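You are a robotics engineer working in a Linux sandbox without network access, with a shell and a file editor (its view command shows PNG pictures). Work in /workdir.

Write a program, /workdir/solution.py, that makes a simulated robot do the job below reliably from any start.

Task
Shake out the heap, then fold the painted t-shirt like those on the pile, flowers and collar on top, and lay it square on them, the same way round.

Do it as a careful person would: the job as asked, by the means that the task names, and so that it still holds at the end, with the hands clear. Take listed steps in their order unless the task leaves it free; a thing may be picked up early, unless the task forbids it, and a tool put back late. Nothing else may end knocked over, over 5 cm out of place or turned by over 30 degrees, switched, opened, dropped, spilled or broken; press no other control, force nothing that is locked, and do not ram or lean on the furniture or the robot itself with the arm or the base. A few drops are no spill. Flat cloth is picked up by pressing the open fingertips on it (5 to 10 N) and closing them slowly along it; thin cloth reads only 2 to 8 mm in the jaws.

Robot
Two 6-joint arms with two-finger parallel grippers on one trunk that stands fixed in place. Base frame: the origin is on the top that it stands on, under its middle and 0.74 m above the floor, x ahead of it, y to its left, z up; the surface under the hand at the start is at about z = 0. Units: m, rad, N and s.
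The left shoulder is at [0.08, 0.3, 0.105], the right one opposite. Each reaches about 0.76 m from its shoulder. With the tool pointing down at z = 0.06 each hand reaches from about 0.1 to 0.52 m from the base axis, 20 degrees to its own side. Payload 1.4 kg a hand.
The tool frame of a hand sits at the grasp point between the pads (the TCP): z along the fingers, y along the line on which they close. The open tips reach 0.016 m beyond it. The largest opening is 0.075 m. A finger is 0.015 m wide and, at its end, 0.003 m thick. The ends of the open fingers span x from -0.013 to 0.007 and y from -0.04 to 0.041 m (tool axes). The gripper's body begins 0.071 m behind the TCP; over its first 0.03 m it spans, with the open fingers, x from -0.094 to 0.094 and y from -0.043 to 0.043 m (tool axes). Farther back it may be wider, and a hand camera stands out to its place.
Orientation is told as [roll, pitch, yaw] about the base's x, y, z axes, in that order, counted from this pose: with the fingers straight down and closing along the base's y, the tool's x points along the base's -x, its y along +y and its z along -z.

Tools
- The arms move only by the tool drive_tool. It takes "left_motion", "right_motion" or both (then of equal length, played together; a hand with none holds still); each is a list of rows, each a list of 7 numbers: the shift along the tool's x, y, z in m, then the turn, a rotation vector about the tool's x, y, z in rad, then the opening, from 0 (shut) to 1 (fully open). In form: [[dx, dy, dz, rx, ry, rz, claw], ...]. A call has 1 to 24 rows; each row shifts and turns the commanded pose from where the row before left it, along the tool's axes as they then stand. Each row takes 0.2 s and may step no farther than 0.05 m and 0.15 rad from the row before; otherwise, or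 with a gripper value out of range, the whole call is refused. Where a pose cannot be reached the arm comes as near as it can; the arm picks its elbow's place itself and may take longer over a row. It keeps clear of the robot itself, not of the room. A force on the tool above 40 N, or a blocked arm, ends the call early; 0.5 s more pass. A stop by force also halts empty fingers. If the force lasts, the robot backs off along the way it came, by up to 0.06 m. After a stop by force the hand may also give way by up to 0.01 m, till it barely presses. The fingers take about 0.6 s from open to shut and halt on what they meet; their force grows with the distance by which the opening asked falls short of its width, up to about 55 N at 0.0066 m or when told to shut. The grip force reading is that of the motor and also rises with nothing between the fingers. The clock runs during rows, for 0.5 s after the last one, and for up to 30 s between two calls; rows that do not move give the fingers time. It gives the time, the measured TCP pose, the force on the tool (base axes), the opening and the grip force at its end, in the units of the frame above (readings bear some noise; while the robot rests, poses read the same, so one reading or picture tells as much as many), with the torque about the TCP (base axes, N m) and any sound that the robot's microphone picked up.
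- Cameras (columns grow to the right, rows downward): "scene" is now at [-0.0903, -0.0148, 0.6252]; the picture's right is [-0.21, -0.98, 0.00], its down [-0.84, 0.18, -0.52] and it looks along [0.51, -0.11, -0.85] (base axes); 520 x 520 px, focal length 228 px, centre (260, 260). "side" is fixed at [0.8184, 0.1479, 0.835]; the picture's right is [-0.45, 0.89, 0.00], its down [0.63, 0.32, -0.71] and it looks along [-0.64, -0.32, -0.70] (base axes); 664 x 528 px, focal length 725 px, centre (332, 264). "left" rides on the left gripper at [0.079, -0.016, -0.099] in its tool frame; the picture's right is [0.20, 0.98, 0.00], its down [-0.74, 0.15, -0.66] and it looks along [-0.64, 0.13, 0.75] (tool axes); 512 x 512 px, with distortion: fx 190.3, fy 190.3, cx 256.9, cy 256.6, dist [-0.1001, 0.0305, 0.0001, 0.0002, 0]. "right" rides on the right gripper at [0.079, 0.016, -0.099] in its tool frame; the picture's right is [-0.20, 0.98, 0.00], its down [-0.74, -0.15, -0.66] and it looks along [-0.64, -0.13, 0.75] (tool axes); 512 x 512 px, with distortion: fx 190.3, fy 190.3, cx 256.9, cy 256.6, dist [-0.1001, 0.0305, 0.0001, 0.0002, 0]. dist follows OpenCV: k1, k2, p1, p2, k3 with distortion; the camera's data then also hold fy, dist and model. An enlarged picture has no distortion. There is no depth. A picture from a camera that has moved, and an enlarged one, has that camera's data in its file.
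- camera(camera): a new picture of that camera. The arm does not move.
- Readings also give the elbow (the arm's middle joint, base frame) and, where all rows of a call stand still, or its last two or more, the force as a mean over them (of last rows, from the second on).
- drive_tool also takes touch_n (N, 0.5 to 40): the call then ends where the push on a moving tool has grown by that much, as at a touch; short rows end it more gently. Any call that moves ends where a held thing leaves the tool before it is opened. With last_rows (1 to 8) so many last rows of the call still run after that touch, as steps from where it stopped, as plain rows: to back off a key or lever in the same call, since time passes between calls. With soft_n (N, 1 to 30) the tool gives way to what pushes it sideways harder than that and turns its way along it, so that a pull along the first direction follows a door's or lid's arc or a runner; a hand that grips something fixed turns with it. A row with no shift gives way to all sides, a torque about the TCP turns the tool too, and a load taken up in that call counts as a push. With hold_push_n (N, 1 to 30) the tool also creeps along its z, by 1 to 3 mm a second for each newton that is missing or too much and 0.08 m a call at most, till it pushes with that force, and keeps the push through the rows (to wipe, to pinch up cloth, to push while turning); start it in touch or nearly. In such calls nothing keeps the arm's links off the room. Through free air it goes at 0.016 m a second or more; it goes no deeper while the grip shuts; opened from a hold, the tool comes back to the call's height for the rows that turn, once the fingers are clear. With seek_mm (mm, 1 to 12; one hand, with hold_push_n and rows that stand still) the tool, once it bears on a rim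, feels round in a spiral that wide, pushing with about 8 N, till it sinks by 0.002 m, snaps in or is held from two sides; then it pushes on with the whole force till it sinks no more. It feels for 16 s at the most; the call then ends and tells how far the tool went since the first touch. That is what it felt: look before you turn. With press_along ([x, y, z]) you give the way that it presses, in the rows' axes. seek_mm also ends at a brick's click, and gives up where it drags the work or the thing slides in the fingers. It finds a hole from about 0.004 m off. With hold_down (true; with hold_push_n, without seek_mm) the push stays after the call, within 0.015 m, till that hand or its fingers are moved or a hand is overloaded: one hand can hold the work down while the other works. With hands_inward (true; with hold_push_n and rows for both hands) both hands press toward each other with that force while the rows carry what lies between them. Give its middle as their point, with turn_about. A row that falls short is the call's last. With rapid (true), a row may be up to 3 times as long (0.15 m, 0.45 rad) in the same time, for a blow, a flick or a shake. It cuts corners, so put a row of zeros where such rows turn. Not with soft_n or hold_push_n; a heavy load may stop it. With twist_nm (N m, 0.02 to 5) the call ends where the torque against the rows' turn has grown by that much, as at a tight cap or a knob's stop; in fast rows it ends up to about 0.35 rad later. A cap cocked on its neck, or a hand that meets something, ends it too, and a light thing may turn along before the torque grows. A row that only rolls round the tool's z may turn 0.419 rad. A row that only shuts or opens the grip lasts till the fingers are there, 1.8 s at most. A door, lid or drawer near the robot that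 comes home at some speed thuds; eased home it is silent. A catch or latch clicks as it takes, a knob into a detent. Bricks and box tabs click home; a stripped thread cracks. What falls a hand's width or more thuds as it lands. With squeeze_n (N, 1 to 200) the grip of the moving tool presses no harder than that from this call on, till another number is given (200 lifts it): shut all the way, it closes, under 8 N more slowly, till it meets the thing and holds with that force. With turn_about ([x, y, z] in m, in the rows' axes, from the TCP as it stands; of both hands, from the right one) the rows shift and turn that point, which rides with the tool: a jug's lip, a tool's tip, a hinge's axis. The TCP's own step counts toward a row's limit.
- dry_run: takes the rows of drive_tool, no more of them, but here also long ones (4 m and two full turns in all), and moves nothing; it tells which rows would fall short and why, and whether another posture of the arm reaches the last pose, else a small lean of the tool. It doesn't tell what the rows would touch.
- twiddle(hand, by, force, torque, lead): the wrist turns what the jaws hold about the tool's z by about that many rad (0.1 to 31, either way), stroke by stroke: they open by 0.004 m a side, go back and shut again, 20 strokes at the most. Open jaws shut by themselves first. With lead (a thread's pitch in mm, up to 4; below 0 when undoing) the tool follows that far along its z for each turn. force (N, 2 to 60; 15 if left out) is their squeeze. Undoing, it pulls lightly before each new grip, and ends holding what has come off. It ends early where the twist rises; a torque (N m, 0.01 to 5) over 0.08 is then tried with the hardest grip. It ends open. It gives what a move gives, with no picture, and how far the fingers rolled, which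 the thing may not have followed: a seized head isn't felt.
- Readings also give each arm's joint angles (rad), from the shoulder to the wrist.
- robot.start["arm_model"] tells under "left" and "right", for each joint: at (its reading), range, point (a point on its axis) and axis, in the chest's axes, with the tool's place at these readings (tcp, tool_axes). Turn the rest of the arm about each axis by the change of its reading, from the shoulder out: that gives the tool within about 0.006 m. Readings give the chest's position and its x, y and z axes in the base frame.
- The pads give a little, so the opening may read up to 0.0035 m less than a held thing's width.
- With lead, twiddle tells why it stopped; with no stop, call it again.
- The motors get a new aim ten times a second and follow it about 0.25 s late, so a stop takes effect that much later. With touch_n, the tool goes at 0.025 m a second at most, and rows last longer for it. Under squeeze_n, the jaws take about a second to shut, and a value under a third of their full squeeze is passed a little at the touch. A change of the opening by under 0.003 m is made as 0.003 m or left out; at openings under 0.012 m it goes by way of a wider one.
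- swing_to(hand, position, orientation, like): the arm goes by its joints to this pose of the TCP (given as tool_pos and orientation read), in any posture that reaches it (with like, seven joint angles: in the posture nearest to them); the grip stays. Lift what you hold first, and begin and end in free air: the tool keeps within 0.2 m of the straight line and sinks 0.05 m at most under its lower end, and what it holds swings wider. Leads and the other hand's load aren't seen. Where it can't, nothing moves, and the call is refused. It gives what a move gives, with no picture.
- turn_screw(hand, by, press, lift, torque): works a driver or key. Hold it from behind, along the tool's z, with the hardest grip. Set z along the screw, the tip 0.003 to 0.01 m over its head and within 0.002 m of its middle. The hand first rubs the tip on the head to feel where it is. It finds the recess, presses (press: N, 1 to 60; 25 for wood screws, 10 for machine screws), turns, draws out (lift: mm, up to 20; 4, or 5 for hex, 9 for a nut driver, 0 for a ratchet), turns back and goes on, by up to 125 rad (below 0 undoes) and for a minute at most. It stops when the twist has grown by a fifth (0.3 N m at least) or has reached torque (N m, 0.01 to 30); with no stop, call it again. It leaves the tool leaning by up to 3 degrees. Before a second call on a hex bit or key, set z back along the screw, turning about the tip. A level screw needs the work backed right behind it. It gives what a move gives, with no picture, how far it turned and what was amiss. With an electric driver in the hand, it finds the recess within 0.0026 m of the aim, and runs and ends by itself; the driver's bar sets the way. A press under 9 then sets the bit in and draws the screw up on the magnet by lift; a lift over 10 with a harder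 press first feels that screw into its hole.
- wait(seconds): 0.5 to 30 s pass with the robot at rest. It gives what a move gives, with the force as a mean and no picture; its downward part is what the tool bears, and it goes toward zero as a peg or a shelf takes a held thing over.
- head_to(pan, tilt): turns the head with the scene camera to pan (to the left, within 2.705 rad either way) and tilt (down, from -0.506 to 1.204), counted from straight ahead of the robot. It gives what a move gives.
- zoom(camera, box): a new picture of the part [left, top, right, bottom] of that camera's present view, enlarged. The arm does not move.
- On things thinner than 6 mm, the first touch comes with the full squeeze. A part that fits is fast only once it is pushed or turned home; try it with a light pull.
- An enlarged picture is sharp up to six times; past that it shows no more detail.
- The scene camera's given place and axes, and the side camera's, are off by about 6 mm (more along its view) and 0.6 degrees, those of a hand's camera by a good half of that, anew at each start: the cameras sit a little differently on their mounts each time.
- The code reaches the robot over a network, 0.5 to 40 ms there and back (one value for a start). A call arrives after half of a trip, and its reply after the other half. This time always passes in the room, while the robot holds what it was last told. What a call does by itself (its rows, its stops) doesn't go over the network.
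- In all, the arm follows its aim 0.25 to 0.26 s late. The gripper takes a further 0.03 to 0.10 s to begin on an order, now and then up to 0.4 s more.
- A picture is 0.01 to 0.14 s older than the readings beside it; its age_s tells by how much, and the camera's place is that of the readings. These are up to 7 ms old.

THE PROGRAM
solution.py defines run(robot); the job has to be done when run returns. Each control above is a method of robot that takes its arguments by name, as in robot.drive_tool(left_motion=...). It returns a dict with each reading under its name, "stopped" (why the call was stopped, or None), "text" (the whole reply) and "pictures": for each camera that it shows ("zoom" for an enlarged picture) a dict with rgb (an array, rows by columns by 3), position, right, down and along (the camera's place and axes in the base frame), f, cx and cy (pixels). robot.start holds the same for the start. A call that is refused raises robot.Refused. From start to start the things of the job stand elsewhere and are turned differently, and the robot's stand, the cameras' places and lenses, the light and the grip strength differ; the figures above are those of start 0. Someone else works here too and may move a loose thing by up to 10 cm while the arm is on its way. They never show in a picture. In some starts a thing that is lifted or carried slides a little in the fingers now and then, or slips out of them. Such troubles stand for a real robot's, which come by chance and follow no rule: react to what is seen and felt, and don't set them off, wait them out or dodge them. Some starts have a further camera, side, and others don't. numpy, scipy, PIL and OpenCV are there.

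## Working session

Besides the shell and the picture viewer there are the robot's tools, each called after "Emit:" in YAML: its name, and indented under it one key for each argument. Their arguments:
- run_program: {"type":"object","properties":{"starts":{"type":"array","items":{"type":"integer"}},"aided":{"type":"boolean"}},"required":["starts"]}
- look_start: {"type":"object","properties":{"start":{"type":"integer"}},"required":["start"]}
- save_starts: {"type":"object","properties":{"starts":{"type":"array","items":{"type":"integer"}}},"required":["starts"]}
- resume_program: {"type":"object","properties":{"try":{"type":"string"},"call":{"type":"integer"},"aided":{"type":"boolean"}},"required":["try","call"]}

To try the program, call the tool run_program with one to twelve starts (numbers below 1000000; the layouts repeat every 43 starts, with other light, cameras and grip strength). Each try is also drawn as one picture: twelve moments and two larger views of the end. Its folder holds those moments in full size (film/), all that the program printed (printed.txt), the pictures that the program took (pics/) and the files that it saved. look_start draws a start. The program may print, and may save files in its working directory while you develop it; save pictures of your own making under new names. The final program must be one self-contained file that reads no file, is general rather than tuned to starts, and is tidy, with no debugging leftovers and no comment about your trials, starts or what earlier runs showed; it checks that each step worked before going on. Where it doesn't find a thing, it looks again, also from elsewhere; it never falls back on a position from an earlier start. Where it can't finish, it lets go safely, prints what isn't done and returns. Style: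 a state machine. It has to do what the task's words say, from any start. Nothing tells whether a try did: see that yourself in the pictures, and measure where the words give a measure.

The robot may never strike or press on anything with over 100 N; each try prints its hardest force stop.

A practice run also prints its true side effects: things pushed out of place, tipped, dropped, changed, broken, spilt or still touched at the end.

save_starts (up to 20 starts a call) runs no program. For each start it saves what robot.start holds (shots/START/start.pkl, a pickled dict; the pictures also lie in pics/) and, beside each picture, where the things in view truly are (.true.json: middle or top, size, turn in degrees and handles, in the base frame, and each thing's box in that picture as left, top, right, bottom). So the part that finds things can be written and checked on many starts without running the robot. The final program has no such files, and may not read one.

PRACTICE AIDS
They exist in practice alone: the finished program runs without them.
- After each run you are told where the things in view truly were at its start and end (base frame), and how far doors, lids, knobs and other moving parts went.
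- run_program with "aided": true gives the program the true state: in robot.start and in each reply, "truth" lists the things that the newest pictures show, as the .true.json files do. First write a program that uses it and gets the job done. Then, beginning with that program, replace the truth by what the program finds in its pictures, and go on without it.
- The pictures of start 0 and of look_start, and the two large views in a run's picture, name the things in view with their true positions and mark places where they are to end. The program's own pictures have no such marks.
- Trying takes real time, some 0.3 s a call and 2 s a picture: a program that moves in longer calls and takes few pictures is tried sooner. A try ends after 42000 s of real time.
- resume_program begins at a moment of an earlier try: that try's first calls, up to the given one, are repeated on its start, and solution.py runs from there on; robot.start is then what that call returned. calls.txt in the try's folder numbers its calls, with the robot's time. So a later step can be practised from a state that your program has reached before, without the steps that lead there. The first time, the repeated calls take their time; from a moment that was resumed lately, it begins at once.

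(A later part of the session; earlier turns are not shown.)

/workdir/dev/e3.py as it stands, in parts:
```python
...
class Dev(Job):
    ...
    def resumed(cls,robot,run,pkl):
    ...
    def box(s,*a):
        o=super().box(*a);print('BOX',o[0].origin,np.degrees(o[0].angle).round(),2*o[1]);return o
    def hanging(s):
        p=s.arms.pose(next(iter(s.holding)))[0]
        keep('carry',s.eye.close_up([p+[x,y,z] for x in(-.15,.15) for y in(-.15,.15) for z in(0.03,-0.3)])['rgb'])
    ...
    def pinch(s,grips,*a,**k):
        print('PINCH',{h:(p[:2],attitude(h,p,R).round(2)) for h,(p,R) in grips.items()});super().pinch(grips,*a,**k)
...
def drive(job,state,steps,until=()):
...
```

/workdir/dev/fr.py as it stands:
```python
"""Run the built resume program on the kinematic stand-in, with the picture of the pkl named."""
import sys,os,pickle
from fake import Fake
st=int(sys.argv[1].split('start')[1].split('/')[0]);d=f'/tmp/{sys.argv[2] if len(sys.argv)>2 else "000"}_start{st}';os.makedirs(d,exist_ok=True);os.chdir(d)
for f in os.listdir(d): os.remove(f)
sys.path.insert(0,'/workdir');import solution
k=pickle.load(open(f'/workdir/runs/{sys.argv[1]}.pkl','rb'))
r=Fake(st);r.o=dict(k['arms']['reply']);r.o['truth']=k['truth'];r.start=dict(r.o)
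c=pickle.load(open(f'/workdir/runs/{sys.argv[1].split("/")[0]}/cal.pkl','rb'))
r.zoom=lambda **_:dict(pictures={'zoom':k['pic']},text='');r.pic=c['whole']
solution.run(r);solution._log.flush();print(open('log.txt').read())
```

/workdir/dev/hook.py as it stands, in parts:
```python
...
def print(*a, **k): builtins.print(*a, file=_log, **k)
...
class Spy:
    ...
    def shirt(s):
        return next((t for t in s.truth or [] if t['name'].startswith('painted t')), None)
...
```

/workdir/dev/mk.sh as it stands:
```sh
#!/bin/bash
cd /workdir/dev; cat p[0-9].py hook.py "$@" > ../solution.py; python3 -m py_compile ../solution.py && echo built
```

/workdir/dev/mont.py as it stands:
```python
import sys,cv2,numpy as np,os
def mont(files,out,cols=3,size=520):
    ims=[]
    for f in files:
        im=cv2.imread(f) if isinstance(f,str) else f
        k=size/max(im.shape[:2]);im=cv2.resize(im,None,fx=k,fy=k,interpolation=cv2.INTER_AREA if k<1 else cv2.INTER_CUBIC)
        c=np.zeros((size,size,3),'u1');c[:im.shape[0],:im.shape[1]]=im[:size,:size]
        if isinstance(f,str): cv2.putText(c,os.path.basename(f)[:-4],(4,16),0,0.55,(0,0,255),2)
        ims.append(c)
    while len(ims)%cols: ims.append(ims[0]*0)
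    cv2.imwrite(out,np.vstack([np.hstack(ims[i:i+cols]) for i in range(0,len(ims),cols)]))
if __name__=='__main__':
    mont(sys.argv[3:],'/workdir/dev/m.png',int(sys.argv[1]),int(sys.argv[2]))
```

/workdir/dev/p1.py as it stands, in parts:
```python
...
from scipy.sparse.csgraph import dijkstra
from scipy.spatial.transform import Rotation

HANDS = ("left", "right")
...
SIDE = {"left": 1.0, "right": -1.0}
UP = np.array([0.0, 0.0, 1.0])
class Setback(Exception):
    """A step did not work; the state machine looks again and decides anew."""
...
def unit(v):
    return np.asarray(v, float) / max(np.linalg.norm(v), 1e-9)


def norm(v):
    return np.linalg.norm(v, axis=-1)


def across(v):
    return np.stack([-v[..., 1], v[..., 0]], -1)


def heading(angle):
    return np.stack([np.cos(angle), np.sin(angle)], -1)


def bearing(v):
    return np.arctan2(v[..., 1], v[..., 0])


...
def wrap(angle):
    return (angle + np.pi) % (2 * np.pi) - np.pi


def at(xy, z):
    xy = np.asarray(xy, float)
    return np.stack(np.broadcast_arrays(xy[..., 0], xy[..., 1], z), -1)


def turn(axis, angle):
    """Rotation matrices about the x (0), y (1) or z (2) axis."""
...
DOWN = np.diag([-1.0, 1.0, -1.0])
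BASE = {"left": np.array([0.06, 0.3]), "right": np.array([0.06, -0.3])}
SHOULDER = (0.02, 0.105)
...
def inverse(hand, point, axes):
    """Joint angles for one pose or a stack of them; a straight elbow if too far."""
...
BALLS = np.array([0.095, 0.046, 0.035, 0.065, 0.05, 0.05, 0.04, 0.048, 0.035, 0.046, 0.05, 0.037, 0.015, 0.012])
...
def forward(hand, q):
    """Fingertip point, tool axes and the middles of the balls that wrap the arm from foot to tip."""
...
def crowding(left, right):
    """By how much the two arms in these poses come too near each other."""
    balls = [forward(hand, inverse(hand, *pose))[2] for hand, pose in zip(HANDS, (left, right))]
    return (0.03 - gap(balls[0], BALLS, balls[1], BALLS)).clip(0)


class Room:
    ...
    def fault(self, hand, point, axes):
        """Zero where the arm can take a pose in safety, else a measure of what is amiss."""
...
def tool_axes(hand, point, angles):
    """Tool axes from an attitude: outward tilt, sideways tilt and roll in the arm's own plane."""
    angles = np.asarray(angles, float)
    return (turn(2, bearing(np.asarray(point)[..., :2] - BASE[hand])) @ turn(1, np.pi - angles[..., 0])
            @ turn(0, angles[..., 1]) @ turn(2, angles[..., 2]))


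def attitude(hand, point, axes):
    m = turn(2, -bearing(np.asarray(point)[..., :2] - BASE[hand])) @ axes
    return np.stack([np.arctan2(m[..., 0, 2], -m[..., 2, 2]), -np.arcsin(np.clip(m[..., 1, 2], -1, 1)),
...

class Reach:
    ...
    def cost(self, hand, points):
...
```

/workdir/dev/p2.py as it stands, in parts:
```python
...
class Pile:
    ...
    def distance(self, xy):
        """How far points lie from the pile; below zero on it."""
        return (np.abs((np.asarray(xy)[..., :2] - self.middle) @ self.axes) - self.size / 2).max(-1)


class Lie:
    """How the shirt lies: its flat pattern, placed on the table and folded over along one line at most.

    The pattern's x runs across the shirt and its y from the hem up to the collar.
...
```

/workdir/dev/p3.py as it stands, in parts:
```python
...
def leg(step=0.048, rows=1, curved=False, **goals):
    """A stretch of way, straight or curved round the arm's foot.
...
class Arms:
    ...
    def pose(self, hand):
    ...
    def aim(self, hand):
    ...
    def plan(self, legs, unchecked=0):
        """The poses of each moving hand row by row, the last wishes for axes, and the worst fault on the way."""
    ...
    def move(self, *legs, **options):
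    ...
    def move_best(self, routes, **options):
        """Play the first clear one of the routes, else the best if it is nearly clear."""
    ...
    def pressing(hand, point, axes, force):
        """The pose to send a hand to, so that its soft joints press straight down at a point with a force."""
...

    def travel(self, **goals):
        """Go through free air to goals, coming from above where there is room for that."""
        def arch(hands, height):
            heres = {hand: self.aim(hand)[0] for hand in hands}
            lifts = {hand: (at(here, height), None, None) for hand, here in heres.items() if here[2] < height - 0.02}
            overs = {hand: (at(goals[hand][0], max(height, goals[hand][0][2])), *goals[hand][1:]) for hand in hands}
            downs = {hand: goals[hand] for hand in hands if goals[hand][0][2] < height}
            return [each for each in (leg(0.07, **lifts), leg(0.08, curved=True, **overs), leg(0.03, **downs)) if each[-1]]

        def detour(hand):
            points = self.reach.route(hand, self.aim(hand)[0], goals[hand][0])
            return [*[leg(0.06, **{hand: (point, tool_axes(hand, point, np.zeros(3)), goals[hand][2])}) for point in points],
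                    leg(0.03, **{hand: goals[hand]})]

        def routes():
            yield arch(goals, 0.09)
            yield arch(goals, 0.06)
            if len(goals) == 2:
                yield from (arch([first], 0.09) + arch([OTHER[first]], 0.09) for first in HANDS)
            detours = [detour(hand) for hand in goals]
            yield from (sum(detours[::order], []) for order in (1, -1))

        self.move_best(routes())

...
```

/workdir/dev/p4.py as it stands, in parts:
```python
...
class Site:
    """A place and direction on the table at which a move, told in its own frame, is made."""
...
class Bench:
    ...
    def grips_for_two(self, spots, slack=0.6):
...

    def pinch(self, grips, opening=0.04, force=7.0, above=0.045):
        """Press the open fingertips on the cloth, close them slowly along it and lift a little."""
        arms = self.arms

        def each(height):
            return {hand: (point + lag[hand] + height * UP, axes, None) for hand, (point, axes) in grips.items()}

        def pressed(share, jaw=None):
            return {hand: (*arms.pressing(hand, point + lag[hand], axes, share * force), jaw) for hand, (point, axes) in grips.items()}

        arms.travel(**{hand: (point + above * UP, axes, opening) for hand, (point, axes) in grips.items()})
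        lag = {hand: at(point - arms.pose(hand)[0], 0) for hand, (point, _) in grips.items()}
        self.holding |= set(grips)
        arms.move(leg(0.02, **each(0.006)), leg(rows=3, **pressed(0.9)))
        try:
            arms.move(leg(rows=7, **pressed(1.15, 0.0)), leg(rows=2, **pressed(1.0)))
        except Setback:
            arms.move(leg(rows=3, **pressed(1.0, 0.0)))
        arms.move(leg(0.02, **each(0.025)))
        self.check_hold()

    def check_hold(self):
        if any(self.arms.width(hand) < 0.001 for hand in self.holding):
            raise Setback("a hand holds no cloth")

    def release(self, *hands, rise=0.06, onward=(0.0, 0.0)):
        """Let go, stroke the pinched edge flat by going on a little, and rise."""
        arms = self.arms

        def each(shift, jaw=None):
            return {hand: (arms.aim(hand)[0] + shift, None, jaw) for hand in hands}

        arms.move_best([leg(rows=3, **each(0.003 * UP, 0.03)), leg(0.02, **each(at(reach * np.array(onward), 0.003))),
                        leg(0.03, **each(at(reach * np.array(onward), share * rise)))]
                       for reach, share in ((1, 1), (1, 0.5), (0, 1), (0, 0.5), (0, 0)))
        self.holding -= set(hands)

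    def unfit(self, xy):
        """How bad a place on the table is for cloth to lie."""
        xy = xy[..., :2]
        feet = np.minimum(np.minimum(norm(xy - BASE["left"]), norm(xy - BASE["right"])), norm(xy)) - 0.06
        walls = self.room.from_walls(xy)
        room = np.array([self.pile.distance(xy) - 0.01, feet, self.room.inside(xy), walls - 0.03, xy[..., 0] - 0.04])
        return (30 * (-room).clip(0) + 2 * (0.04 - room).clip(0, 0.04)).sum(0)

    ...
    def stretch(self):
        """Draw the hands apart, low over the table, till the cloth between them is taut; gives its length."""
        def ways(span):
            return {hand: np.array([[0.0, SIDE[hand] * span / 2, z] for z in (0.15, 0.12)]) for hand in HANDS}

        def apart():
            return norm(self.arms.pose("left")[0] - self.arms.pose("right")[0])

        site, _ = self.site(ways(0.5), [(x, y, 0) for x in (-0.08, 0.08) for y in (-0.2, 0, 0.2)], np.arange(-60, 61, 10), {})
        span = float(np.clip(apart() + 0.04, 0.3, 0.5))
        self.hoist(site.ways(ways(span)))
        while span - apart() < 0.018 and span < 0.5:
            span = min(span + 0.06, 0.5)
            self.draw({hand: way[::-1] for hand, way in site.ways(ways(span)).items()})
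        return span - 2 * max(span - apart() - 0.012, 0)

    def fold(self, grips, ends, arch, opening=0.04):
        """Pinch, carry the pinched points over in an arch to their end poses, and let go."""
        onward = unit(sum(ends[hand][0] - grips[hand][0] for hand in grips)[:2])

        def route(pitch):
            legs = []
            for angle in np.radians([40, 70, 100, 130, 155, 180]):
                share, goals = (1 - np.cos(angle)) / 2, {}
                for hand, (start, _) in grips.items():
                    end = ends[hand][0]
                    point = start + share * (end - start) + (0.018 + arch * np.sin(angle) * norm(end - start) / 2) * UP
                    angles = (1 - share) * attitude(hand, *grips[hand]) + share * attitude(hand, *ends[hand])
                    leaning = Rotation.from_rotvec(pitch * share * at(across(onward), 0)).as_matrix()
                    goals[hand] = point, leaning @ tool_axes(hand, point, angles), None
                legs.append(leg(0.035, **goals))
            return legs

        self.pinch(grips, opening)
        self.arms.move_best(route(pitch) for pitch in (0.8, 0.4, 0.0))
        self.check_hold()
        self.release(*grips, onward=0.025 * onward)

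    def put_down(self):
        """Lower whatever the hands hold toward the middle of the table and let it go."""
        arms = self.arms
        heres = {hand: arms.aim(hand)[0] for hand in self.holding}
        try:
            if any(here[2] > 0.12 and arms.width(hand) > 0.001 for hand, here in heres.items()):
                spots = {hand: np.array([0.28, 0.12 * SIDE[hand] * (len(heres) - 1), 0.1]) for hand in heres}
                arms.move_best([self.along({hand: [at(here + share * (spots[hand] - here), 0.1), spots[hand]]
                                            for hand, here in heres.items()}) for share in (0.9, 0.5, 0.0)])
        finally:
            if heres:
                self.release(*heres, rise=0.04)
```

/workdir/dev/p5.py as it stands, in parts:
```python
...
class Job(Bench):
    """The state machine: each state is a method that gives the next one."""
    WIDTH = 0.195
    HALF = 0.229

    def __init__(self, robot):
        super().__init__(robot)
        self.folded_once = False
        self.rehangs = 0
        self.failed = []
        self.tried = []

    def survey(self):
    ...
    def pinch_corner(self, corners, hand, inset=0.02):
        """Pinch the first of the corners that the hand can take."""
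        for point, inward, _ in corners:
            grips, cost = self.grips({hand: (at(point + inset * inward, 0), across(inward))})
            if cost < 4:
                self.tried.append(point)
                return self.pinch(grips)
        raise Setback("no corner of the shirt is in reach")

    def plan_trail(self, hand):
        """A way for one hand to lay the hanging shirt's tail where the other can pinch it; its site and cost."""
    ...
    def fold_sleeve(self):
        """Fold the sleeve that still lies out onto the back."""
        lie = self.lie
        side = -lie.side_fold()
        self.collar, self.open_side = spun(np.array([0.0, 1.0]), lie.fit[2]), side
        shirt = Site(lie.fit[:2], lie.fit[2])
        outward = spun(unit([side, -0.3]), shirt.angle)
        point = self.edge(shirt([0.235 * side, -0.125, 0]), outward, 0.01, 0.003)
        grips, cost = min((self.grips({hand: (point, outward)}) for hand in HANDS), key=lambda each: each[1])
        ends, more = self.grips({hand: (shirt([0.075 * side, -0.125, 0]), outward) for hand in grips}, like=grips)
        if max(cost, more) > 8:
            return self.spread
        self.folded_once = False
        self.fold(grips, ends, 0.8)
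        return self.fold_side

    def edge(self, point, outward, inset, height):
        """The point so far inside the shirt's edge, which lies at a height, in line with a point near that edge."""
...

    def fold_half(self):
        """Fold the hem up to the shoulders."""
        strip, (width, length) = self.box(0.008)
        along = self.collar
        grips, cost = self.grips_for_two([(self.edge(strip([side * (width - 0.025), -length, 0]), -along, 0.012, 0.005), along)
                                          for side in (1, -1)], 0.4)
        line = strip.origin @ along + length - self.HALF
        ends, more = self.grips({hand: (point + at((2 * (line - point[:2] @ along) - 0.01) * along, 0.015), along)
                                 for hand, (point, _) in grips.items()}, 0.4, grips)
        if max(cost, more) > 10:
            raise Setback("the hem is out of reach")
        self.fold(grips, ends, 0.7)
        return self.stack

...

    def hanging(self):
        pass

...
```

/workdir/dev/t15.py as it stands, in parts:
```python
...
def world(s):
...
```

```bash
cd /workdir/dev; cat lib.py; python3 - <<'E'
s=open('p3.py').read()
new='''    def attitudes(self, ways, wishes, obstacle):
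        """Legs that take both hands through their points, turned as nearly as room allows to their wished axes.

        obstacle tells for points how far they are from something that only the fingers may touch. Also gives the cost.
        """
        grid = np.mgrid[-0.6:1.81:0.15, -0.9:0.91:0.3, -1.8:1.81:0.45].reshape(3, -1).T
        stages = []
        for i in range(len(ways["left"])):
            options = []
            for hand in HANDS:
                point, wish = ways[hand][i], wishes[hand][i]
                angles = np.vstack([attitude(hand, point, wish), grid])
                axes = tool_axes(hand, point, angles)
                balls = forward(hand, inverse(hand, point, axes))[2]
                faults = self.room.fault(hand, point, axes) + (BALLS - obstacle(balls))[:, [7, 8, 9, 10, 12]].clip(0).max(1)
                costs = 300 * faults + 2 * (1 - axes[:, :, 1] @ wish[:, 1]) + 0.7 * (1 - axes[:, :, 2] @ wish[:, 2])
                best = np.argsort(costs)[:150]
                options.append((angles[best], costs[best], balls[best, 4:]))
            angles, costs, balls = zip(*options)
            apart = cdist(balls[0].reshape(-1, 3), balls[1].reshape(-1, 3)).reshape(150, 10, 150, 10) - BALLS[4:, None, None] - BALLS[4:]
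            total = costs[0][:, None] + costs[1] + 300 * (0.033 - apart.min((1, 3))).clip(0)
            changes = [cdist(now, before, "sqeuclidean") for now, before in zip(angles, stages[-1][0] if stages else angles)]
            if stages:
                total += (((stages[-1][1] + changes[0][..., None]).min(1))[:, None] + changes[1]).min(2)
            stages.append((angles, total, changes))
        legs, ahead = [], 0
        for i, (angles, total, changes) in reversed(list(enumerate(stages))):
            picks = np.unravel_index((total + ahead).argmin(), total.shape)
            ahead = changes[0][picks[0]][:, None] + changes[1][picks[1]]
            legs.insert(0, leg(0.035, **{hand: (ways[hand][i], tool_axes(hand, ways[hand][i], each[pick]), None)
                                         for hand, each, pick in zip(HANDS, angles, picks)}))
        return legs, stages[-1][1].min()

    def travel(self'''
s=s.replace('    def travel(self',new)
open('p3.py','w').write(s)
s=open('p1.py').read()
s=s.replace("from scipy.spatial.transform","from scipy.spatial.distance import cdist\nfrom scipy.spatial.transform")
open('p1.py','w').write(s)
s=open('p2.py').read()
s=s.replace('''        return (np.abs((np.asarray(xy)[..., :2] - self.middle) @ self.axes) - self.size / 2).max(-1)
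''','''        return (np.abs((np.asarray(xy)[..., :2] - self.middle) @ self.axes) - self.size / 2).max(-1)

    def clearance(self, points):
        """How far points are from the table and from the pile with one more shirt on it."""
        return np.minimum(np.hypot(self.distance(points).clip(0), (points[..., 2] - self.HEIGHT - 0.03).clip(0)), points[..., 2])
''')
open('p2.py','w').write(s)
E
cat > t22.py <<'E'
from t15 import *
import sys
np.set_printoptions(precision=2,suppress=True,linewidth=200)
for s in map(int,sys.argv[1:]):
    b,t=world(s);A=b.arms
    pile=Site(b.pile.middle,b.pile.angle);H=0.042
    res=[]
    for plus in HANDS:
        ys=np.linspace(-0.11,0.08,5);zs=np.linspace(H+0.2,H+0.035,5)
        ways={h:pile(np.c_[np.full(5,0.082*(1 if h==plus else -1)),ys,zs]) for h in HANDS}
        short=0
        for h in HANDS:
            for k,p in enumerate(ways[h]):
                d=p-at(BASE[h],0.105);d[:2]-=0.02*unit(d[:2]);over=norm(d)-0.757
                if over>0: p[:2]-=over*unit(d[:2])*1.03;short=max(short,over)
        best=[]
        for sl in(1,-1):
          for sr in(1,-1):
            wishes={h:[turn(2,b.pile.angle+sg*np.pi/2)@DOWN]*5 for h,sg in zip(HANDS,(sl,sr))}
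            t0=time.time();legs,c=A.attitudes(ways,wishes,b.pile.clearance);dt=time.time()-t0
            f=max(max(b.room.fault(h,*l[3][h][:2]) for h in HANDS)+crowding(l[3]['left'][:2],l[3]['right'][:2]) for l in legs)
            best.append((round(c,1),round(f,3),sl,sr,legs))
        best.sort(key=lambda e:e[0]);res.append((short*100+best[0][0],plus,round(short,3),best))
    _,plus,short,best=min(res,key=lambda e:e[0]);legs=best[0][4]
    print(s,plus,short,[tuple(map(float,e[:4])) for e in best],round(dt,2),*[attitude(h,*legs[k][3][h][:2]) for h in HANDS for k in(0,-1)])
E
python3 t22.py $(seq 0 32)
```

```text
import pickle,sys,glob,json,os
for f in sorted(glob.glob('/workdir/dev/p[0-9].py')): exec(open(f).read())
from mont import mont
np.set_printoptions(precision=3,suppress=True,linewidth=200)
def mkeye(run):
    d=pickle.load(open(run+'/cal.pkl','rb'));e=Eye.__new__(Eye)
    e.error,e.table_blue,e.whole=d['err'],d['tb'],d['whole'];r=d['room'];e.room=Room(r['normals'],r['offsets'],r['walled'])
    return e
def load(f): return pickle.load(open(f,'rb'))
def start_of(r): return int(r.rstrip('/').split('start')[-1])
def true_pile(s): return max([t for t in json.load(open(f'/workdir/shots/{s}/pics/000_scene.true.json'))['things'] if t['name'].startswith('folded')],key=lambda t:t['centre'][2])
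0 left 0 [(8.9, 0.0, 1.0, -1.0), (9.7, 0.0, 1.0, 1.0), (10.0, 0.0, -1.0, -1.0), (10.9, 0.0, -1.0, 1.0)] 0.2 [ 1.65  0.6  -0.  ] [1.35 0.3  0.  ] [ 1.35 -0.6  -0.45] [ 0.45 -0.3  -0.9 ]
1 left 0 [(4.5, 0.0, 1.0, -1.0), (4.8, 0.0, 1.0, 1.0), (5.0, 0.0, -1.0, -1.0), (5.4, 0.0, -1.0, 1.0)] 0.2 [0.9 0.6 0.9] [0.9 0.3 0.9] [ 0.9 -0.3 -0.9] [ 0.3 -0.3 -0.9]
2 right 0 [(5.5, 0.0, -1.0, -1.0), (5.9, 0.0, 1.0, -1.0), (9.7, 0.0, -1.0, 1.0), (10.0, 0.0, 1.0, 1.0)] 0.19 [ 0.9  0.3 -1.8] [ 0.6  0.3 -1.8] [ 1.5 -0.3 -0. ] [ 0.6  -0.3  -0.45]
3 right 0.027 [(6.4, 0.0, -1.0, -1.0), (7.0, 0.0, 1.0, -1.0), (12.9, 0.0, -1.0, 1.0), (13.3, 0.0, 1.0, 1.0)] 0.19 [ 1.05 -0.3  -0.9 ] [ 0.45 -0.3  -1.35] [ 1.8 -0.  -0. ] [ 1.2 -0.   0. ]
4 right 0 [(4.5, 0.0, -1.0, -1.0), (4.9, 0.0, 1.0, -1.0), (6.3, 0.0, -1.0, 1.0), (6.7, 0.0, 1.0, 1.0)] 0.2 [ 0.6 -0.  -1.8] [ 0.45 -0.   -1.8 ] [ 1.5  -0.6  -0.45] [ 0.75 -0.6  -0.45]
5 right 0 [(6.3, 0.0, 1.0, -1.0), (6.3, 0.0, -1.0, -1.0), (8.1, 0.0, 1.0, 1.0), (8.1, 0.0, -1.0, 1.0)] 0.19 [1.05 0.6  0.9 ] [0.9 0.3 0.9] [ 1.5  -0.6  -0.45] [ 0.75 -0.6  -0.45]
6 right 0 [(3.5, 0.0, 1.0, -1.0), (3.7, 0.0, 1.0, 1.0), (4.3, 0.0, -1.0, -1.0), (4.5, 0.0, -1.0, 1.0)] 0.22 [0.6 0.3 0.9] [0.6 0.3 0.9] [ 1.05 -0.6  -0.9 ] [ 0.45 -0.6  -0.9 ]
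7 left 0 [(3.6, 0.0, -1.0, -1.0), (3.9, 0.0, 1.0, -1.0), (8.0, 0.0, -1.0, 1.0), (8.2, 0.0, 1.0, 1.0)] 0.19 [ 1.05 -0.3  -0.9 ] [ 0.6 -0.3 -0.9] [ 0.9  -0.   -0.45] [ 0.15 -0.   -0.45]
8 right 0 [(4.9, 0.0, 1.0, -1.0), (5.5, 0.0, -1.0, -1.0), (5.6, 0.0, 1.0, 1.0), (6.1, 0.0, -1.0, 1.0)] 0.21 [0.75 0.6  0.9 ] [0.75 0.3  0.9 ] [ 1.2 -0.6 -0.9] [ 0.6 -0.6 -0.9]
9 right 0 [(4.5, 0.0, -1.0, -1.0), (4.8, 0.0, 1.0, -1.0), (9.6, 0.0, -1.0, 1.0), (9.8, 0.0, 1.0, 1.0)] 0.19 [ 0.6 -0.  -1.8] [ 0.15 -0.   -1.8 ] [ 1.65 -0.   -0.  ] [ 0.75 -0.3  -0.  ]
10 right 0 [(3.0, 0.0, 1.0, 1.0), (3.4, 0.0, 1.0, -1.0), (4.1, 0.0, -1.0, 1.0), (4.5, 0.0, -1.0, -1.0)] 0.19 [0.6 0.3 0.9] [0.6 0.3 0.9] [ 0.75 -0.    1.8 ] [ 0.3 -0.   1.8]
11 right 0 [(5.7, 0.0, -1.0, -1.0), (5.8, 0.0, 1.0, -1.0), (7.4, 0.052, 1.0, 1.0), (7.4, 0.035, -1.0, 1.0)] 0.19 [ 0.45 -0.   -1.8 ] [ 0.  -0.  -1.8] [ 1.65 -0.6  -0.45] [ 1.2  -0.9  -0.45]
12 right 0 [(5.6, 0.0, 1.0, -1.0), (5.8, 0.0, 1.0, 1.0), (6.5, 0.0, -1.0, -1.0), (6.7, 0.0, -1.0, 1.0)] 0.19 [0.75 0.6  0.9 ] [0.75 0.3  0.9 ] [ 1.2 -0.6 -0.9] [ 0.75 -0.6  -0.9 ]
13 right 0 [(4.8, 0.0, 1.0, -1.0), (5.6, 0.0, -1.0, -1.0), (7.5, 0.057, 1.0, 1.0), (8.3, 0.007, -1.0, 1.0)] 0.19 [ 0.6 -0.3  1.8] [ 0.   -0.    1.35] [ 1.65 -0.3   0.  ] [ 0.9  -0.6  -0.45]
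14 right 0 [(4.9, 0.0, 1.0, -1.0), (5.0, 0.0, -1.0, -1.0), (6.3, 0.0, 1.0, 1.0), (6.3, 0.0, -1.0, 1.0)] 0.19 [0.9 0.6 0.9] [0.75 0.3  0.9 ] [ 1.2  -0.3  -0.45] [ 0.45 -0.3  -0.9 ]
15 left 0 [(3.7, 0.0, 1.0, -1.0), (3.8, 0.0, -1.0, -1.0), (7.3, 0.0, 1.0, 1.0), (7.4, 0.0, -1.0, 1.0)] 0.2 [ 0.9 -0.3  1.8] [ 0.45 -0.3   1.8 ] [ 1.05 -0.3  -0.45] [ 0.3  -0.3  -0.45]
16 left 0 [(5.6, 0.0, 1.0, -1.0), (5.9, 0.0, 1.0, 1.0), (6.7, 0.0, -1.0, -1.0), (7.0, 0.0, -1.0, 1.0)] 0.2 [1.2  0.6  0.45] [1.2  0.6  0.45] [ 1.05 -0.3  -0.9 ] [ 0.45 -0.3  -0.9 ]
17 left 0 [(6.4, 0.0, 1.0, -1.0), (6.5, 0.0, -1.0, -1.0), (7.4, 0.0, 1.0, 1.0), (7.5, 0.0, -1.0, 1.0)] 0.19 [1.5  0.9  0.45] [1.35 0.9  0.45] [ 0.9 -0.  -0.9] [ 0.3 -0.  -0.9]
18 left 0 [(8.6, 0.0, -1.0, -1.0), (8.7, 0.0, 1.0, -1.0), (10.6, 0.0, -1.0, 1.0), (10.8, 0.0, 1.0, 1.0)] 0.19 [ 1.35 -0.6  -0.9 ] [ 1.05 -0.6  -0.9 ] [ 1.35 -0.6  -0.45] [ 0.75 -0.3  -0.45]
19 left 0 [(4.9, 0.0, 1.0, -1.0), (5.3, 0.0, -1.0, -1.0), (5.6, 0.0, 1.0, 1.0), (6.0, 0.0, -1.0, 1.0)] 0.19 [1.05 0.6  0.9 ] [0.9 0.6 0.9] [ 0.9 -0.3 -0.9] [ 0.3 -0.3 -0.9]
20 left 0 [(3.4, 0.0, 1.0, -1.0), (3.8, 0.0, -1.0, -1.0), (6.3, 0.0, 1.0, 1.0), (6.7, 0.0, -1.0, 1.0)] 0.19 [ 0.75 -0.3   1.8 ] [ 0.3 -0.   1.8] [ 1.05 -0.   -0.45] [ 0.15 -0.   -0.45]
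21 right 0.006 [(8.2, 0.0, 1.0, -1.0), (8.3, 0.0, -1.0, -1.0), (11.0, 0.0, 1.0, 1.0), (11.1, 0.0, -1.0, 1.0)] 0.18 [1.05 0.6  0.9 ] [0.9 0.3 0.9] [ 1.8  -0.3  -0.45] [ 0.9  -0.6  -0.45]
22 right 0.004 [(7.4, 0.0, -1.0, -1.0), (7.8, 0.0, 1.0, -1.0), (12.3, 0.0, -1.0, 1.0), (12.5, 0.0, 1.0, 1.0)] 0.18 [ 1.05 -0.3  -0.9 ] [ 0.6  0.3 -1.8] [ 1.8 -0.   0. ] [ 0.75 -0.3  -0.  ]
23 left 0 [(4.0, 0.0, 1.0, -1.0), (4.2, 0.0, -1.0, -1.0), (7.2, 0.0, 1.0, 1.0), (7.4, 0.0, -1.0, 1.0)] 0.19 [ 0.9 -0.3  1.8] [ 0.45 -0.    1.8 ] [ 1.05 -0.3  -0.45] [ 0.45 -0.3  -0.45]
24 right 0 [(4.7, 0.0, 1.0, -1.0), (4.8, 0.0, -1.0, -1.0), (5.8, 0.0, 1.0, 1.0), (5.9, 0.0, -1.0, 1.0)] 0.2 [0.9 0.6 0.9] [0.75 0.3  0.9 ] [ 1.2  -0.3  -0.45] [ 0.45 -0.3  -0.9 ]
25 right 0 [(4.5, 0.0, 1.0, -1.0), (4.7, 0.0, 1.0, 1.0), (5.0, 0.0, -1.0, -1.0), (5.3, 0.0, -1.0, 1.0)] 0.21 [0.75 0.3  0.9 ] [0.75 0.3  0.9 ] [ 1.05 -0.3  -0.9 ] [ 0.6 -0.6 -0.9]
26 right 0 [(5.3, 0.0, -1.0, -1.0), (5.9, 0.0, 1.0, -1.0), (8.7, 0.0, -1.0, 1.0), (9.4, 0.0, 1.0, 1.0)] 0.21 [ 0.75 -0.   -1.8 ] [ 0.45 -0.   -1.8 ] [ 1.65 -0.3  -0.  ] [ 0.75 -0.3  -0.45]
27 right 0 [(5.0, 0.0, 1.0, -1.0), (5.2, 0.0, -1.0, -1.0), (6.2, 0.0, 1.0, 1.0), (6.4, 0.0, -1.0, 1.0)] 0.2 [0.9 0.6 0.9] [0.75 0.3  0.9 ] [ 1.35 -0.6  -0.45] [ 0.75 -0.6  -0.45]
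28 right 0 [(4.3, 0.0, -1.0, -1.0), (4.7, 0.0, 1.0, -1.0), (6.8, 0.0, -1.0, 1.0), (7.2, 0.0, 1.0, 1.0)] 0.2 [ 0.6 -0.  -1.8] [ 0.45 -0.   -1.8 ] [ 1.5  -0.6  -0.45] [ 0.75 -0.6  -0.45]
29 right 0 [(5.9, 0.0, -1.0, -1.0), (6.3, 0.0, 1.0, -1.0), (10.9, 0.0, -1.0, 1.0), (11.4, 0.0, 1.0, 1.0)] 0.19 [ 0.9  -0.3  -1.35] [ 0.45 -0.   -1.8 ] [ 1.8 -0.3 -0. ] [ 0.75 -0.3   0.  ]
30 right 0 [(4.1, 0.0, -1.0, -1.0), (4.2, 0.0, 1.0, -1.0), (5.4, 0.0, -1.0, 1.0), (5.5, 0.0, 1.0, 1.0)] 0.19 [ 0.45 -0.   -1.8 ] [ 0.45 -0.   -1.8 ] [ 1.35 -0.6  -0.45] [ 0.75 -0.6  -0.45]
31 right 0.008 [(5.2, 0.0, -1.0, -1.0), (5.3, 0.0, 1.0, -1.0), (12.0, 0.0, -1.0, 1.0), (12.2, 0.0, 1.0, 1.0)] 0.21 [ 0.9 -0.3 -0.9] [ 0.3  -0.   -1.35] [ 1.8 -0.  -0. ] [ 1.05 -0.   -0.  ]
32 left 0 [(7.0, 0.0, -1.0, -1.0), (7.4, 0.0, 1.0, -1.0), (10.3, 0.0, -1.0, 1.0), (10.7, 0.0, 1.0, 1.0)] 0.22 [ 1.5  -0.6  -0.45] [ 1.2  -0.9  -0.45] [ 1.35 -0.3  -0.45] [ 0.6  -0.3  -0.45]
```

```bash
cd /workdir/dev; python3 - <<'E'
s=open('p4.py').read()
old=s[s.index('    def pinch(self'):s.index('    def check_hold')]
new='''    def pinch(self, grips, opening=0.04, middle=None, force=7.0):
        """Press the open fingertips on the cloth, close them slowly along it and lift a little.

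        Given the cloth's middle, the finger nearer to that stays put while the other sweeps in all layers of the edge.
        """
        arms = self.arms
        starts = {hand: point if middle is None else point + opening / 2 * axes[:, 1] * np.sign((point[:2] - middle) @ axes[:2, 1])
                  for hand, (point, axes) in grips.items()}
        ends = {hand: point for hand, (point, _) in grips.items()}

        def above(points, height):
            return {hand: (point + lag[hand] + height * UP, grips[hand][1], None) for hand, point in points.items()}

        def pressed(points, share, jaw=None):
            return {hand: (*arms.pressing(hand, point + lag[hand], grips[hand][1], share * force), jaw) for hand, point in points.items()}

        arms.travel(**{hand: (point + 0.055 * UP, grips[hand][1], opening) for hand, point in starts.items()})
        lag = {hand: at(point - arms.pose(hand)[0], 0) for hand, point in starts.items()}
        self.holding |= set(grips)
        arms.move(leg(0.02, **above(starts, 0.006)), leg(rows=3, **pressed(starts, 0.9)))
        try:
            arms.move(leg(rows=7, **pressed(ends, 1.15, 0.0)), leg(rows=2, **pressed(ends, 1.0)))
        except Setback:
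            arms.move(leg(rows=3, **pressed(ends, 1.0, 0.0)))
        arms.move(leg(0.02, **above(ends, 0.025)))
        self.check_hold()

'''
s=s.replace(old,new)
old=s[s.index('    def release(self'):s.index('    def unfit(self')]
new='''    def release(self, *hands, rise=0.06, strokes=None):
        """Let go, smooth the pinched edges with a stroke of each hand, and rise."""
        arms = self.arms

        def each(share, height, jaw=None):
            return {hand: (arms.aim(hand)[0] + at(share * strokes[hand] if strokes else np.zeros(2), height), None, jaw) for hand in hands}

        arms.move_best([leg(rows=3, **each(0.4 * reach, 0.003, 0.03)), leg(0.02, **each(reach, 0.003)), leg(0.03, **each(reach, share * rise))]
                       for reach, share in ((1, 1), (1, 0.5), (0.4, 1), (0, 1), (0, 0.5), (0, 0)))
        self.holding -= set(hands)

    def apart(self, length):
        """Strokes that take the hands away from each other."""
        way = unit((self.arms.aim("left")[0] - self.arms.aim("right")[0])[:2])
        return {hand: length * SIDE[hand] * way for hand in HANDS}

'''
s=s.replace(old,new)
s=s.replace('''        def apart():
            return norm(''','''        def measured():
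            return norm(''').replace("apart() + 0.04","measured() + 0.04").replace("span - apart()","span - measured()")
old=s[s.index('    def fold(self'):s.index('    def put_down')]
new='''    def fold(self, grips, ends, arch):
        """Carry the pinched points over in an arch to their end poses; gives the way that they went."""
        onward = unit(sum(ends[hand][0] - grips[hand][0] for hand in grips)[:2])

        def route(pitch):
            legs = []
            for angle in np.radians([40, 70, 100, 130, 155, 180]):
                share, goals = (1 - np.cos(angle)) / 2, {}
                for hand, (start, _) in grips.items():
                    end = ends[hand][0]
                    point = start + share * (end - start) + (0.018 + arch * np.sin(angle) * norm(end - start) / 2) * UP
                    angles = (1 - share) * attitude(hand, *grips[hand]) + share * attitude(hand, *ends[hand])
                    leaning = Rotation.from_rotvec(pitch * share * at(across(onward), 0)).as_matrix()
                    goals[hand] = point, leaning @ tool_axes(hand, point, angles), None
                legs.append(leg(0.035, **goals))
            return legs

        self.arms.move_best(route(pitch) for pitch in (0.8, 0.4, 0.0))
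        self.check_hold()
        return onward

'''
s=s.replace(old,new)
open('p4.py','w').write(s)

s=open('p5.py').read()
s=s.replace('''        self.fold(grips, ends, 0.8)
        return self.fold_side
''','''        self.pinch(grips)
        self.release(*grips, strokes=dict.fromkeys(grips, 0.03 * self.fold(grips, ends, 0.8)))
        return self.fold_side
''').replace('''        self.fold(grips, ends, 0.8)
        return self.fold_half
''','''        self.pinch(grips)
        self.release(*grips, strokes=dict.fromkeys(grips, 0.03 * self.fold(grips, ends, 0.8)))
        return self.fold_half
''')
old=s[s.index('    def fold_half(self):'):s.index('    def hanging(self):')]
new='''    def shoulders(self, shirt, width, length, height):
        """Where and how to pinch the folded shirt's sides just below the shoulders: for its frame's x and -x side."""
        sideways = heading(shirt.angle)
        return [(self.edge(shirt([side * width, length - self.BELOW, 0]), side * sideways, self.INSET, height), sideways) for side in (1, -1)]

    def fold_half(self):
        """Fold the shoulders down onto the hem, which turns flowers and collar up."""
        strip, (width, length) = self.box(0.008)
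        spots = self.shoulders(strip, width, length, 0.01)
        grips, cost = self.grips_for_two(spots, 0.4)
        half = norm(spots[0][0] - spots[1][0]) / 2 + 0.004
        hem = [self.edge(strip([side * width, 0.02 - length, 0]), side * heading(strip.angle), 0, 0.005) for side in (1, -1)]
        ends = {hand: (sum(hem) / 2 + at(half * np.sign((point[:2] - strip.origin) @ closing) * closing, 0.008), closing)
                for (hand, (point, _)), closing in zip(grips.items(), [heading(strip.angle)] * 2)}
        ends, more = self.grips(ends, 0.4, grips)
        if max(cost, more) > 10:
            raise Setback("the shoulders are out of reach")
        self.pinch(grips, 0.045, strip.origin)
        self.collar = self.fold(grips, ends, 0.7)
        self.release(*HANDS, strokes=self.apart(0.04))
        return self.stack

    def pile_ways(self):
        """Each hand's way over the pile from its fold to its collar, as far as it reaches, and the side that it takes."""
        pile, half, top = Site(self.pile.middle, self.pile.angle), self.pile.size[1] / 2, self.pile.HEIGHT
        hanging = 2 * half - self.BELOW
        way = np.array([(0.03 - half, hanging + 0.035), (-0.005 - half, hanging + 0.005), (0.05 - half, 0.78 * hanging),
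                        (0.11 - half, 0.5 * hanging), (half - self.BELOW, 0.03)])
        options = []
        for sides in ({"left": 1, "right": -1}, {"left": -1, "right": 1}):
            ways, short = {}, 0.0
            for hand, side in sides.items():
                points = pile(np.c_[np.full(len(way), side * (self.WIDTH / 2 - self.INSET + 0.003)), way + [0, top]])
                outward = points[:, :2] - BASE[hand]
                over = (norm(outward) - SHOULDER[0] - np.sqrt(0.757 ** 2 - (points[:, 2] - SHOULDER[1]) ** 2)).clip(0)
                ways[hand], short = points - at(outward * (over / norm(outward))[:, None], 0), short + norm(outward).max() ** 4
            options.append((short, ways, sides))
        return min(options, key=lambda option: option[0])[1:]

    def plan_carry(self, grips, packet, lay):
        """Legs that lift the folded shirt by its shoulders, turn it in the air and lay it down, and their cost."""
        def pair(points):
            span = points["left"] - points["right"]
            return np.r_[(points["left"] + points["right"]) / 2, wrap(bearing(span) - np.pi / 2), norm(span) / 2]

        start = pair({hand: point for hand, (point, _) in grips.items()})
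        end = pair({hand: way[0] for hand, way in lay.items()})
        back = -across(heading(packet.angle))
        rising = [start + [*(aside * back), up, 0, 0] for aside, up in ((0, 0.025), (0.04, 0.11), (0.1, 0.19), (0.12, end[2] - 0.02))]
        pairs = np.vstack([rising, np.linspace(rising[-1], end, 5 + int(abs(end[3] - start[3]) / 0.7))[1:-1]])
        ways = {hand: np.vstack([pairs[:, :3] + at(SIDE[hand] * pairs[:, 4:] * across(heading(pairs[:, 3])), 0), lay[hand]]) for hand in HANDS}
        turns = turn(2, np.r_[pairs[:, 3], np.full(len(lay["left"]), end[3])] - start[3])
        return self.arms.attitudes(ways, {hand: turns @ axes for hand, (_, axes) in grips.items()}, self.pile.clearance)

    def stack(self):
        """Take the folded shirt by its shoulders, let it hang, and lay it on the pile."""
        packet, (width, length) = self.box(0.014)
        lay, sides = self.pile_ways()
        spots = dict(zip((1, -1), self.shoulders(packet, width, length, 0.014)))
        grips, cost = self.grips({hand: spots[side] for hand, side in sides.items()}, 0.4)
        legs, more = self.plan_carry(grips, packet, lay)
        print('CARRY', cost, more, self.arms.plan([leg(**{h: (p + 0.025 * UP, R, None) for h, (p, R) in grips.items()}), *legs], 1)[2], [[attitude(h, *l[3][h][:2]).round(1).tolist() for l in legs] for h in HANDS])
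        self.pinch(grips, 0.05, packet.origin)
        self.arms.move(*legs[1:-4])
        self.check_hold()
        self.hanging()
        self.arms.move(*legs[-4:])
        self.release(*HANDS, strokes=self.apart(0.04))
        return self.inspect

'''
s=s.replace(old,new)
s=s.replace("    HALF = 0.229\n","    BELOW = 0.04\n    INSET = 0.022\n")
open('p5.py','w').write(s)
s=open('e3.py').read()
s=s.replace("p=s.arms.pose(next(iter(s.holding)))[0]","p=np.mean([s.arms.pose(h)[0] for h in s.holding],0)")
open('e3.py','w').write(s)
E
cat > r.py <<'E'
def run(robot):
    job=Dev.resumed(Spy(robot),'021_start21','k002_fold_half')
    drive(job,job.fold_half,3)
E
./mk.sh e3.py r.py; python3 fr.py 021_start21/k002_fold_half| cut -c1-700
```

```text
built
STATE fold_half call 153 t 0 wall 2
TRUTH [[0.423, -0.141, 0.01], [0.368, -0.19, 0.016], [0.199, 0.101, 0.005], [0.272, 0.114, 0.005]] [0.177, 0.182, 0.002] 0.53 0.044
LOOK fold_half  area 0.081 pile [0.623 0.218] 184
KEEP k001_fold_half 154
BOX [0.296 0.012] 28.0 [0.198 0.423]
PINCH {'left': (array([0.269, 0.192]), array([ 0. , -0. ,  0.6])), 'right': (array([0.15 , 0.129]), array([ 0.18, -0.1 , -0.52]))}
  [155 drive_tool wall 0 dt 3.9 t 3.9] L [0.2882, 0.196, 0.0715] F[1.9, 0.1, 0.8] w 0.045 R [0.1358, 0.1206, 0.0697] F[-5.2, -2.0, -2.7] w 0.045
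  faults [0.016, 0.016, 0.07, 0.013, 0.052, 0.013] {'left': array([0.29, 0.2 , 0.06]), 'right': array([0.13, 0.12, 0.06])}
  [156 drive_tool wall 0 dt 1.7 t 5.6] L [0.2851, 0.1946, 0.016] F[1.9, 0.1, 0.8] w 0.045 R [0.1346, 0.1098, 0.016] F[-5.2, -2.0, -2.7] w 0.045
  [157 drive_tool wall 0 dt 2.3 t 7.9] L [0.2653, 0.1841, 0.016] F[1.9, 0.1, 0.8] w 0.003 R [0.1549, 0.1158, 0.016] F[-5.2, -2.0, -2.7] w 0.003
  [158 drive_tool wall 0 dt 1.1 t 9.0] L [0.2668, 0.1859, 0.0415] F[1.9, 0.1, 0.8] w 0.003 R [0.1573, 0.1269, 0.0398] F[-5.2, -2.0, -2.7] w 0.003
  [159 drive_tool wall 0 dt 3.7 t 12.7] L [0.456, -0.1142, 0.0411] F[1.9, 0.1, 0.8] w 0.003 R [0.3381, -0.1833, 0.0441] F[-5.2, -2.0, -2.7] w 0.003
  faults [0.043, 0.031, 0.006] {'left': array([ 0.46, -0.12,  0.03]), 'right': array([ 0.33, -0.18,  0.03])}
  [160 drive_tool wall 0 dt 1.9 t 14.6] L [0.4898, -0.0943, 0.1003] F[1.9, 0.1, 0.8] w 0.03 R [0.3059, -0.2016, 0.1036] F[-5.2, -2.0, -2.7] w 0.03
STATE stack call 160 t 14.6 wall 3
  [161 drive_tool wall 0 dt 2.1 t 16.7] L [0.356, 0.3231, 0.1724] F[1.9, 0.1, 0.8] w 0.03 R [0.5764, -0.1969, 0.1729] F[-5.2, -2.0, -2.7] w 0.03
TRUTH [[0.423, -0.141, 0.01], [0.368, -0.19, 0.016], [0.199, 0.101, 0.005], [0.272, 0.114, 0.005]] [0.177, 0.182, 0.002] 0.53 0.044
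LOOK stack  area 0.081 pile [0.623 0.218] 184
KEEP k002_stack 162
BOX [0.293 0.012] 208.0 [0.196 0.419]
CARRY 0.587907128112954 22.66075582623062 0.008723311672938244 [[[0.4, 0.1, 0.2], [0.4, 0.1, 0.3], [0.4, 0.1, 0.3], [0.6, 0.3, 0.4], [0.8, 0.3, 0.4], [0.9, 0.6, 0.4], [1.2, 0.9, 0.4], [1.4, 0.9, 0.4], [1.4, 0.9, 0.4], [1.2, 0.9, 0.4], [0.9, 0.6, 0.9], [0.8, 0.3, 1.3]], [[0.5, 0.9, 0.9], [0.6, 0.9, 0.9], [0.8, 0.9, 0.4], [0.9, 0.9, -0.0], [0.8, 0.9, 0.9], [0.8, 0.6, 1.3], [1.0, 0.3, 1.8], [1.5, 0.3, 1.8], [1.5, -0.0, 1.8], [1.4, -0.0, 1.8], [1.0, -0.3, 1.8], [0.8, -0.3, 1.8]]]
PINCH {'left': (array([ 0.44, -0.1 ]), array([0.41, 0.11, 0.24])), 'right': (array([ 0.319, -0.165]), array([-0.02, -0.1 ,  1.38]))}
  [163 drive_tool wall 0 dt 2.1 t 18.8] L [0.4582, -0.0869, 0.0704] F[1.9, 0.1, 0.8] w 0.05 R [0.3049, -0.1865, 0.0668] F[-5.2, -2.0, -2.7] w 0.05
  [164 drive_tool wall 0 dt 1.7 t 20.5] L [0.4445, -0.0734, 0.016] F[1.9, 0.1, 0.8] w 0.05 R [0.2991, -0.1964, 0.016] F[-5.2, -2.0, -2.7] w 0.05
  [165 drive_tool wall 0 dt 2.3 t 22.8] L [0.4212, -0.0827, 0.016] F[1.9, 0.1, 0.8] w 0.003 R [0.3183, -0.1816, 0.016] F[-5.2, -2.0, -2.7] w 0.003
  [166 drive_tool wall 0 dt 1.3 t 24.1] L [0.4354, -0.0989, 0.0407] F[1.9, 0.1, 0.8] w 0.003 R [0.3196, -0.1741, 0.0366] F[-5.2, -2.0, -2.7] w 0.003
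  [167 drive_tool wall 0 dt 5.3 t 29.4] L [0.4928, 0.1241, 0.2635] F[1.9, 0.1, 0.8] w 0.003 R [0.353, 0.0701, 0.2639] F[-5.2, -2.0, -2.7] w 0.003
  [168 drive_tool wall 0 dt 2.9 t 32.3] L [0.6822, 0.3147, 0.2691] F[1.9, 0.1, 0.8] w 0.003 R [0.525, 0.285, 0.2618] F[-5.2, -2.0, -2.7] w 0.003
  faults [0.013] {'left': array([0.69, 0.31, 0.26]), 'right': array([0.54, 0.29, 0.26])}
KEEP k003_carry 
  [170 drive_tool wall 0 dt 3.3 t 35.6] L [0.6968, 0.1519, 0.0845] F[1.9, 0.1, 0.8] w 0.003 R [0.5495, 0.1324, 0.0769] F[-5.2, -2.0, -2.7] w 0.003
  [171 drive_tool wall 0 dt 1.7 t 37.3] L [0.7114, 0.1533, 0.143] F[1.9, 0.1, 0.8] w 0.03 R [0.5335, 0.1309, 0.1369] F[-5.2, -2.0, -2.7] w 0.03
STATE inspect call 171 t 37.3 wall 4
  [172 drive_tool wall 0 dt 1.9 t 39.2] L [0.356, 0.3231, 0.1724] F[1.9, 0.1, 0.8] w 0.03 R [0.5764, -0.1969, 0.1729] F[-5.2, -2.0, -2.7] w 0.03
FINAL {'name': 'painted t-shirt', 'centre': [0.282, 0.02, 0.01], 'corners': [[0.273, 0.213, 0.017], [0.113, 0.138, 0.014], [0.326, -0.217, 0.014], [0.469, -0.117, 0.014]], 'top_z': 0.044, 'own_corners': [[0.423, -0.141, 0.01], [0.368, -0.19, 0.016], [0.199, 0.101, 0.005], [0.272, 0.114, 0.005]], 'lies_open': 0.53, 'neck': [0.177, 0.182, 0.002]} 
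  own [array([0.226, 0.343, 0.01 ]), array([0.284, 0.388, 0.016]), array([0.431, 0.085, 0.005]), array([0.357, 0.078, 0.005]), array([0.447, 0.003, 0.002])]
KEEP k004_inspect 173
```

Emit:
resume_program:
  try: "021_start21"
  call: 153
  aided: true

```text
start 21: the program ran to its end; ended at 277 s after 14 calls; force stops 0; side effects: painted tee is still touched; picture: runs/022_start21/film.png
truly, at the start (base frame, m): painted t-shirt middle [0.194, 0.111, 0.028], its own corners (two of the hem, then the upper outer ends) [[0.147, 0.065, 0.002], [0.237, 0.048, 0.002], [0.276, 0.061, 0.001], [0.1, 0.112, 0.001]], the middle of its top edge [0.26, 0.188, 0.002], 20% lying open; folded blue t-shirt middle [0.613, 0.212, 0.031], turned -176.0 degrees; folded blue t-shirt middle [0.619, 0.207, 0.01], turned -178.0 degrees
truly, at the end (base frame, m): painted t-shirt middle [0.374, -0.128, 0.017], its own corners (two of the hem, then the upper outer ends) [[0.418, -0.138, 0.009], [0.369, -0.183, 0.004], [0.38, -0.187, 0.017], [0.428, -0.139, 0.026]], the middle of its top edge [0.366, -0.131, 0.047], 24% lying open; folded blue t-shirt middle [0.617, 0.208, 0.031], turned -176.0 degrees; folded blue t-shirt middle [0.623, 0.204, 0.01], turned -179.0 degrees
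```

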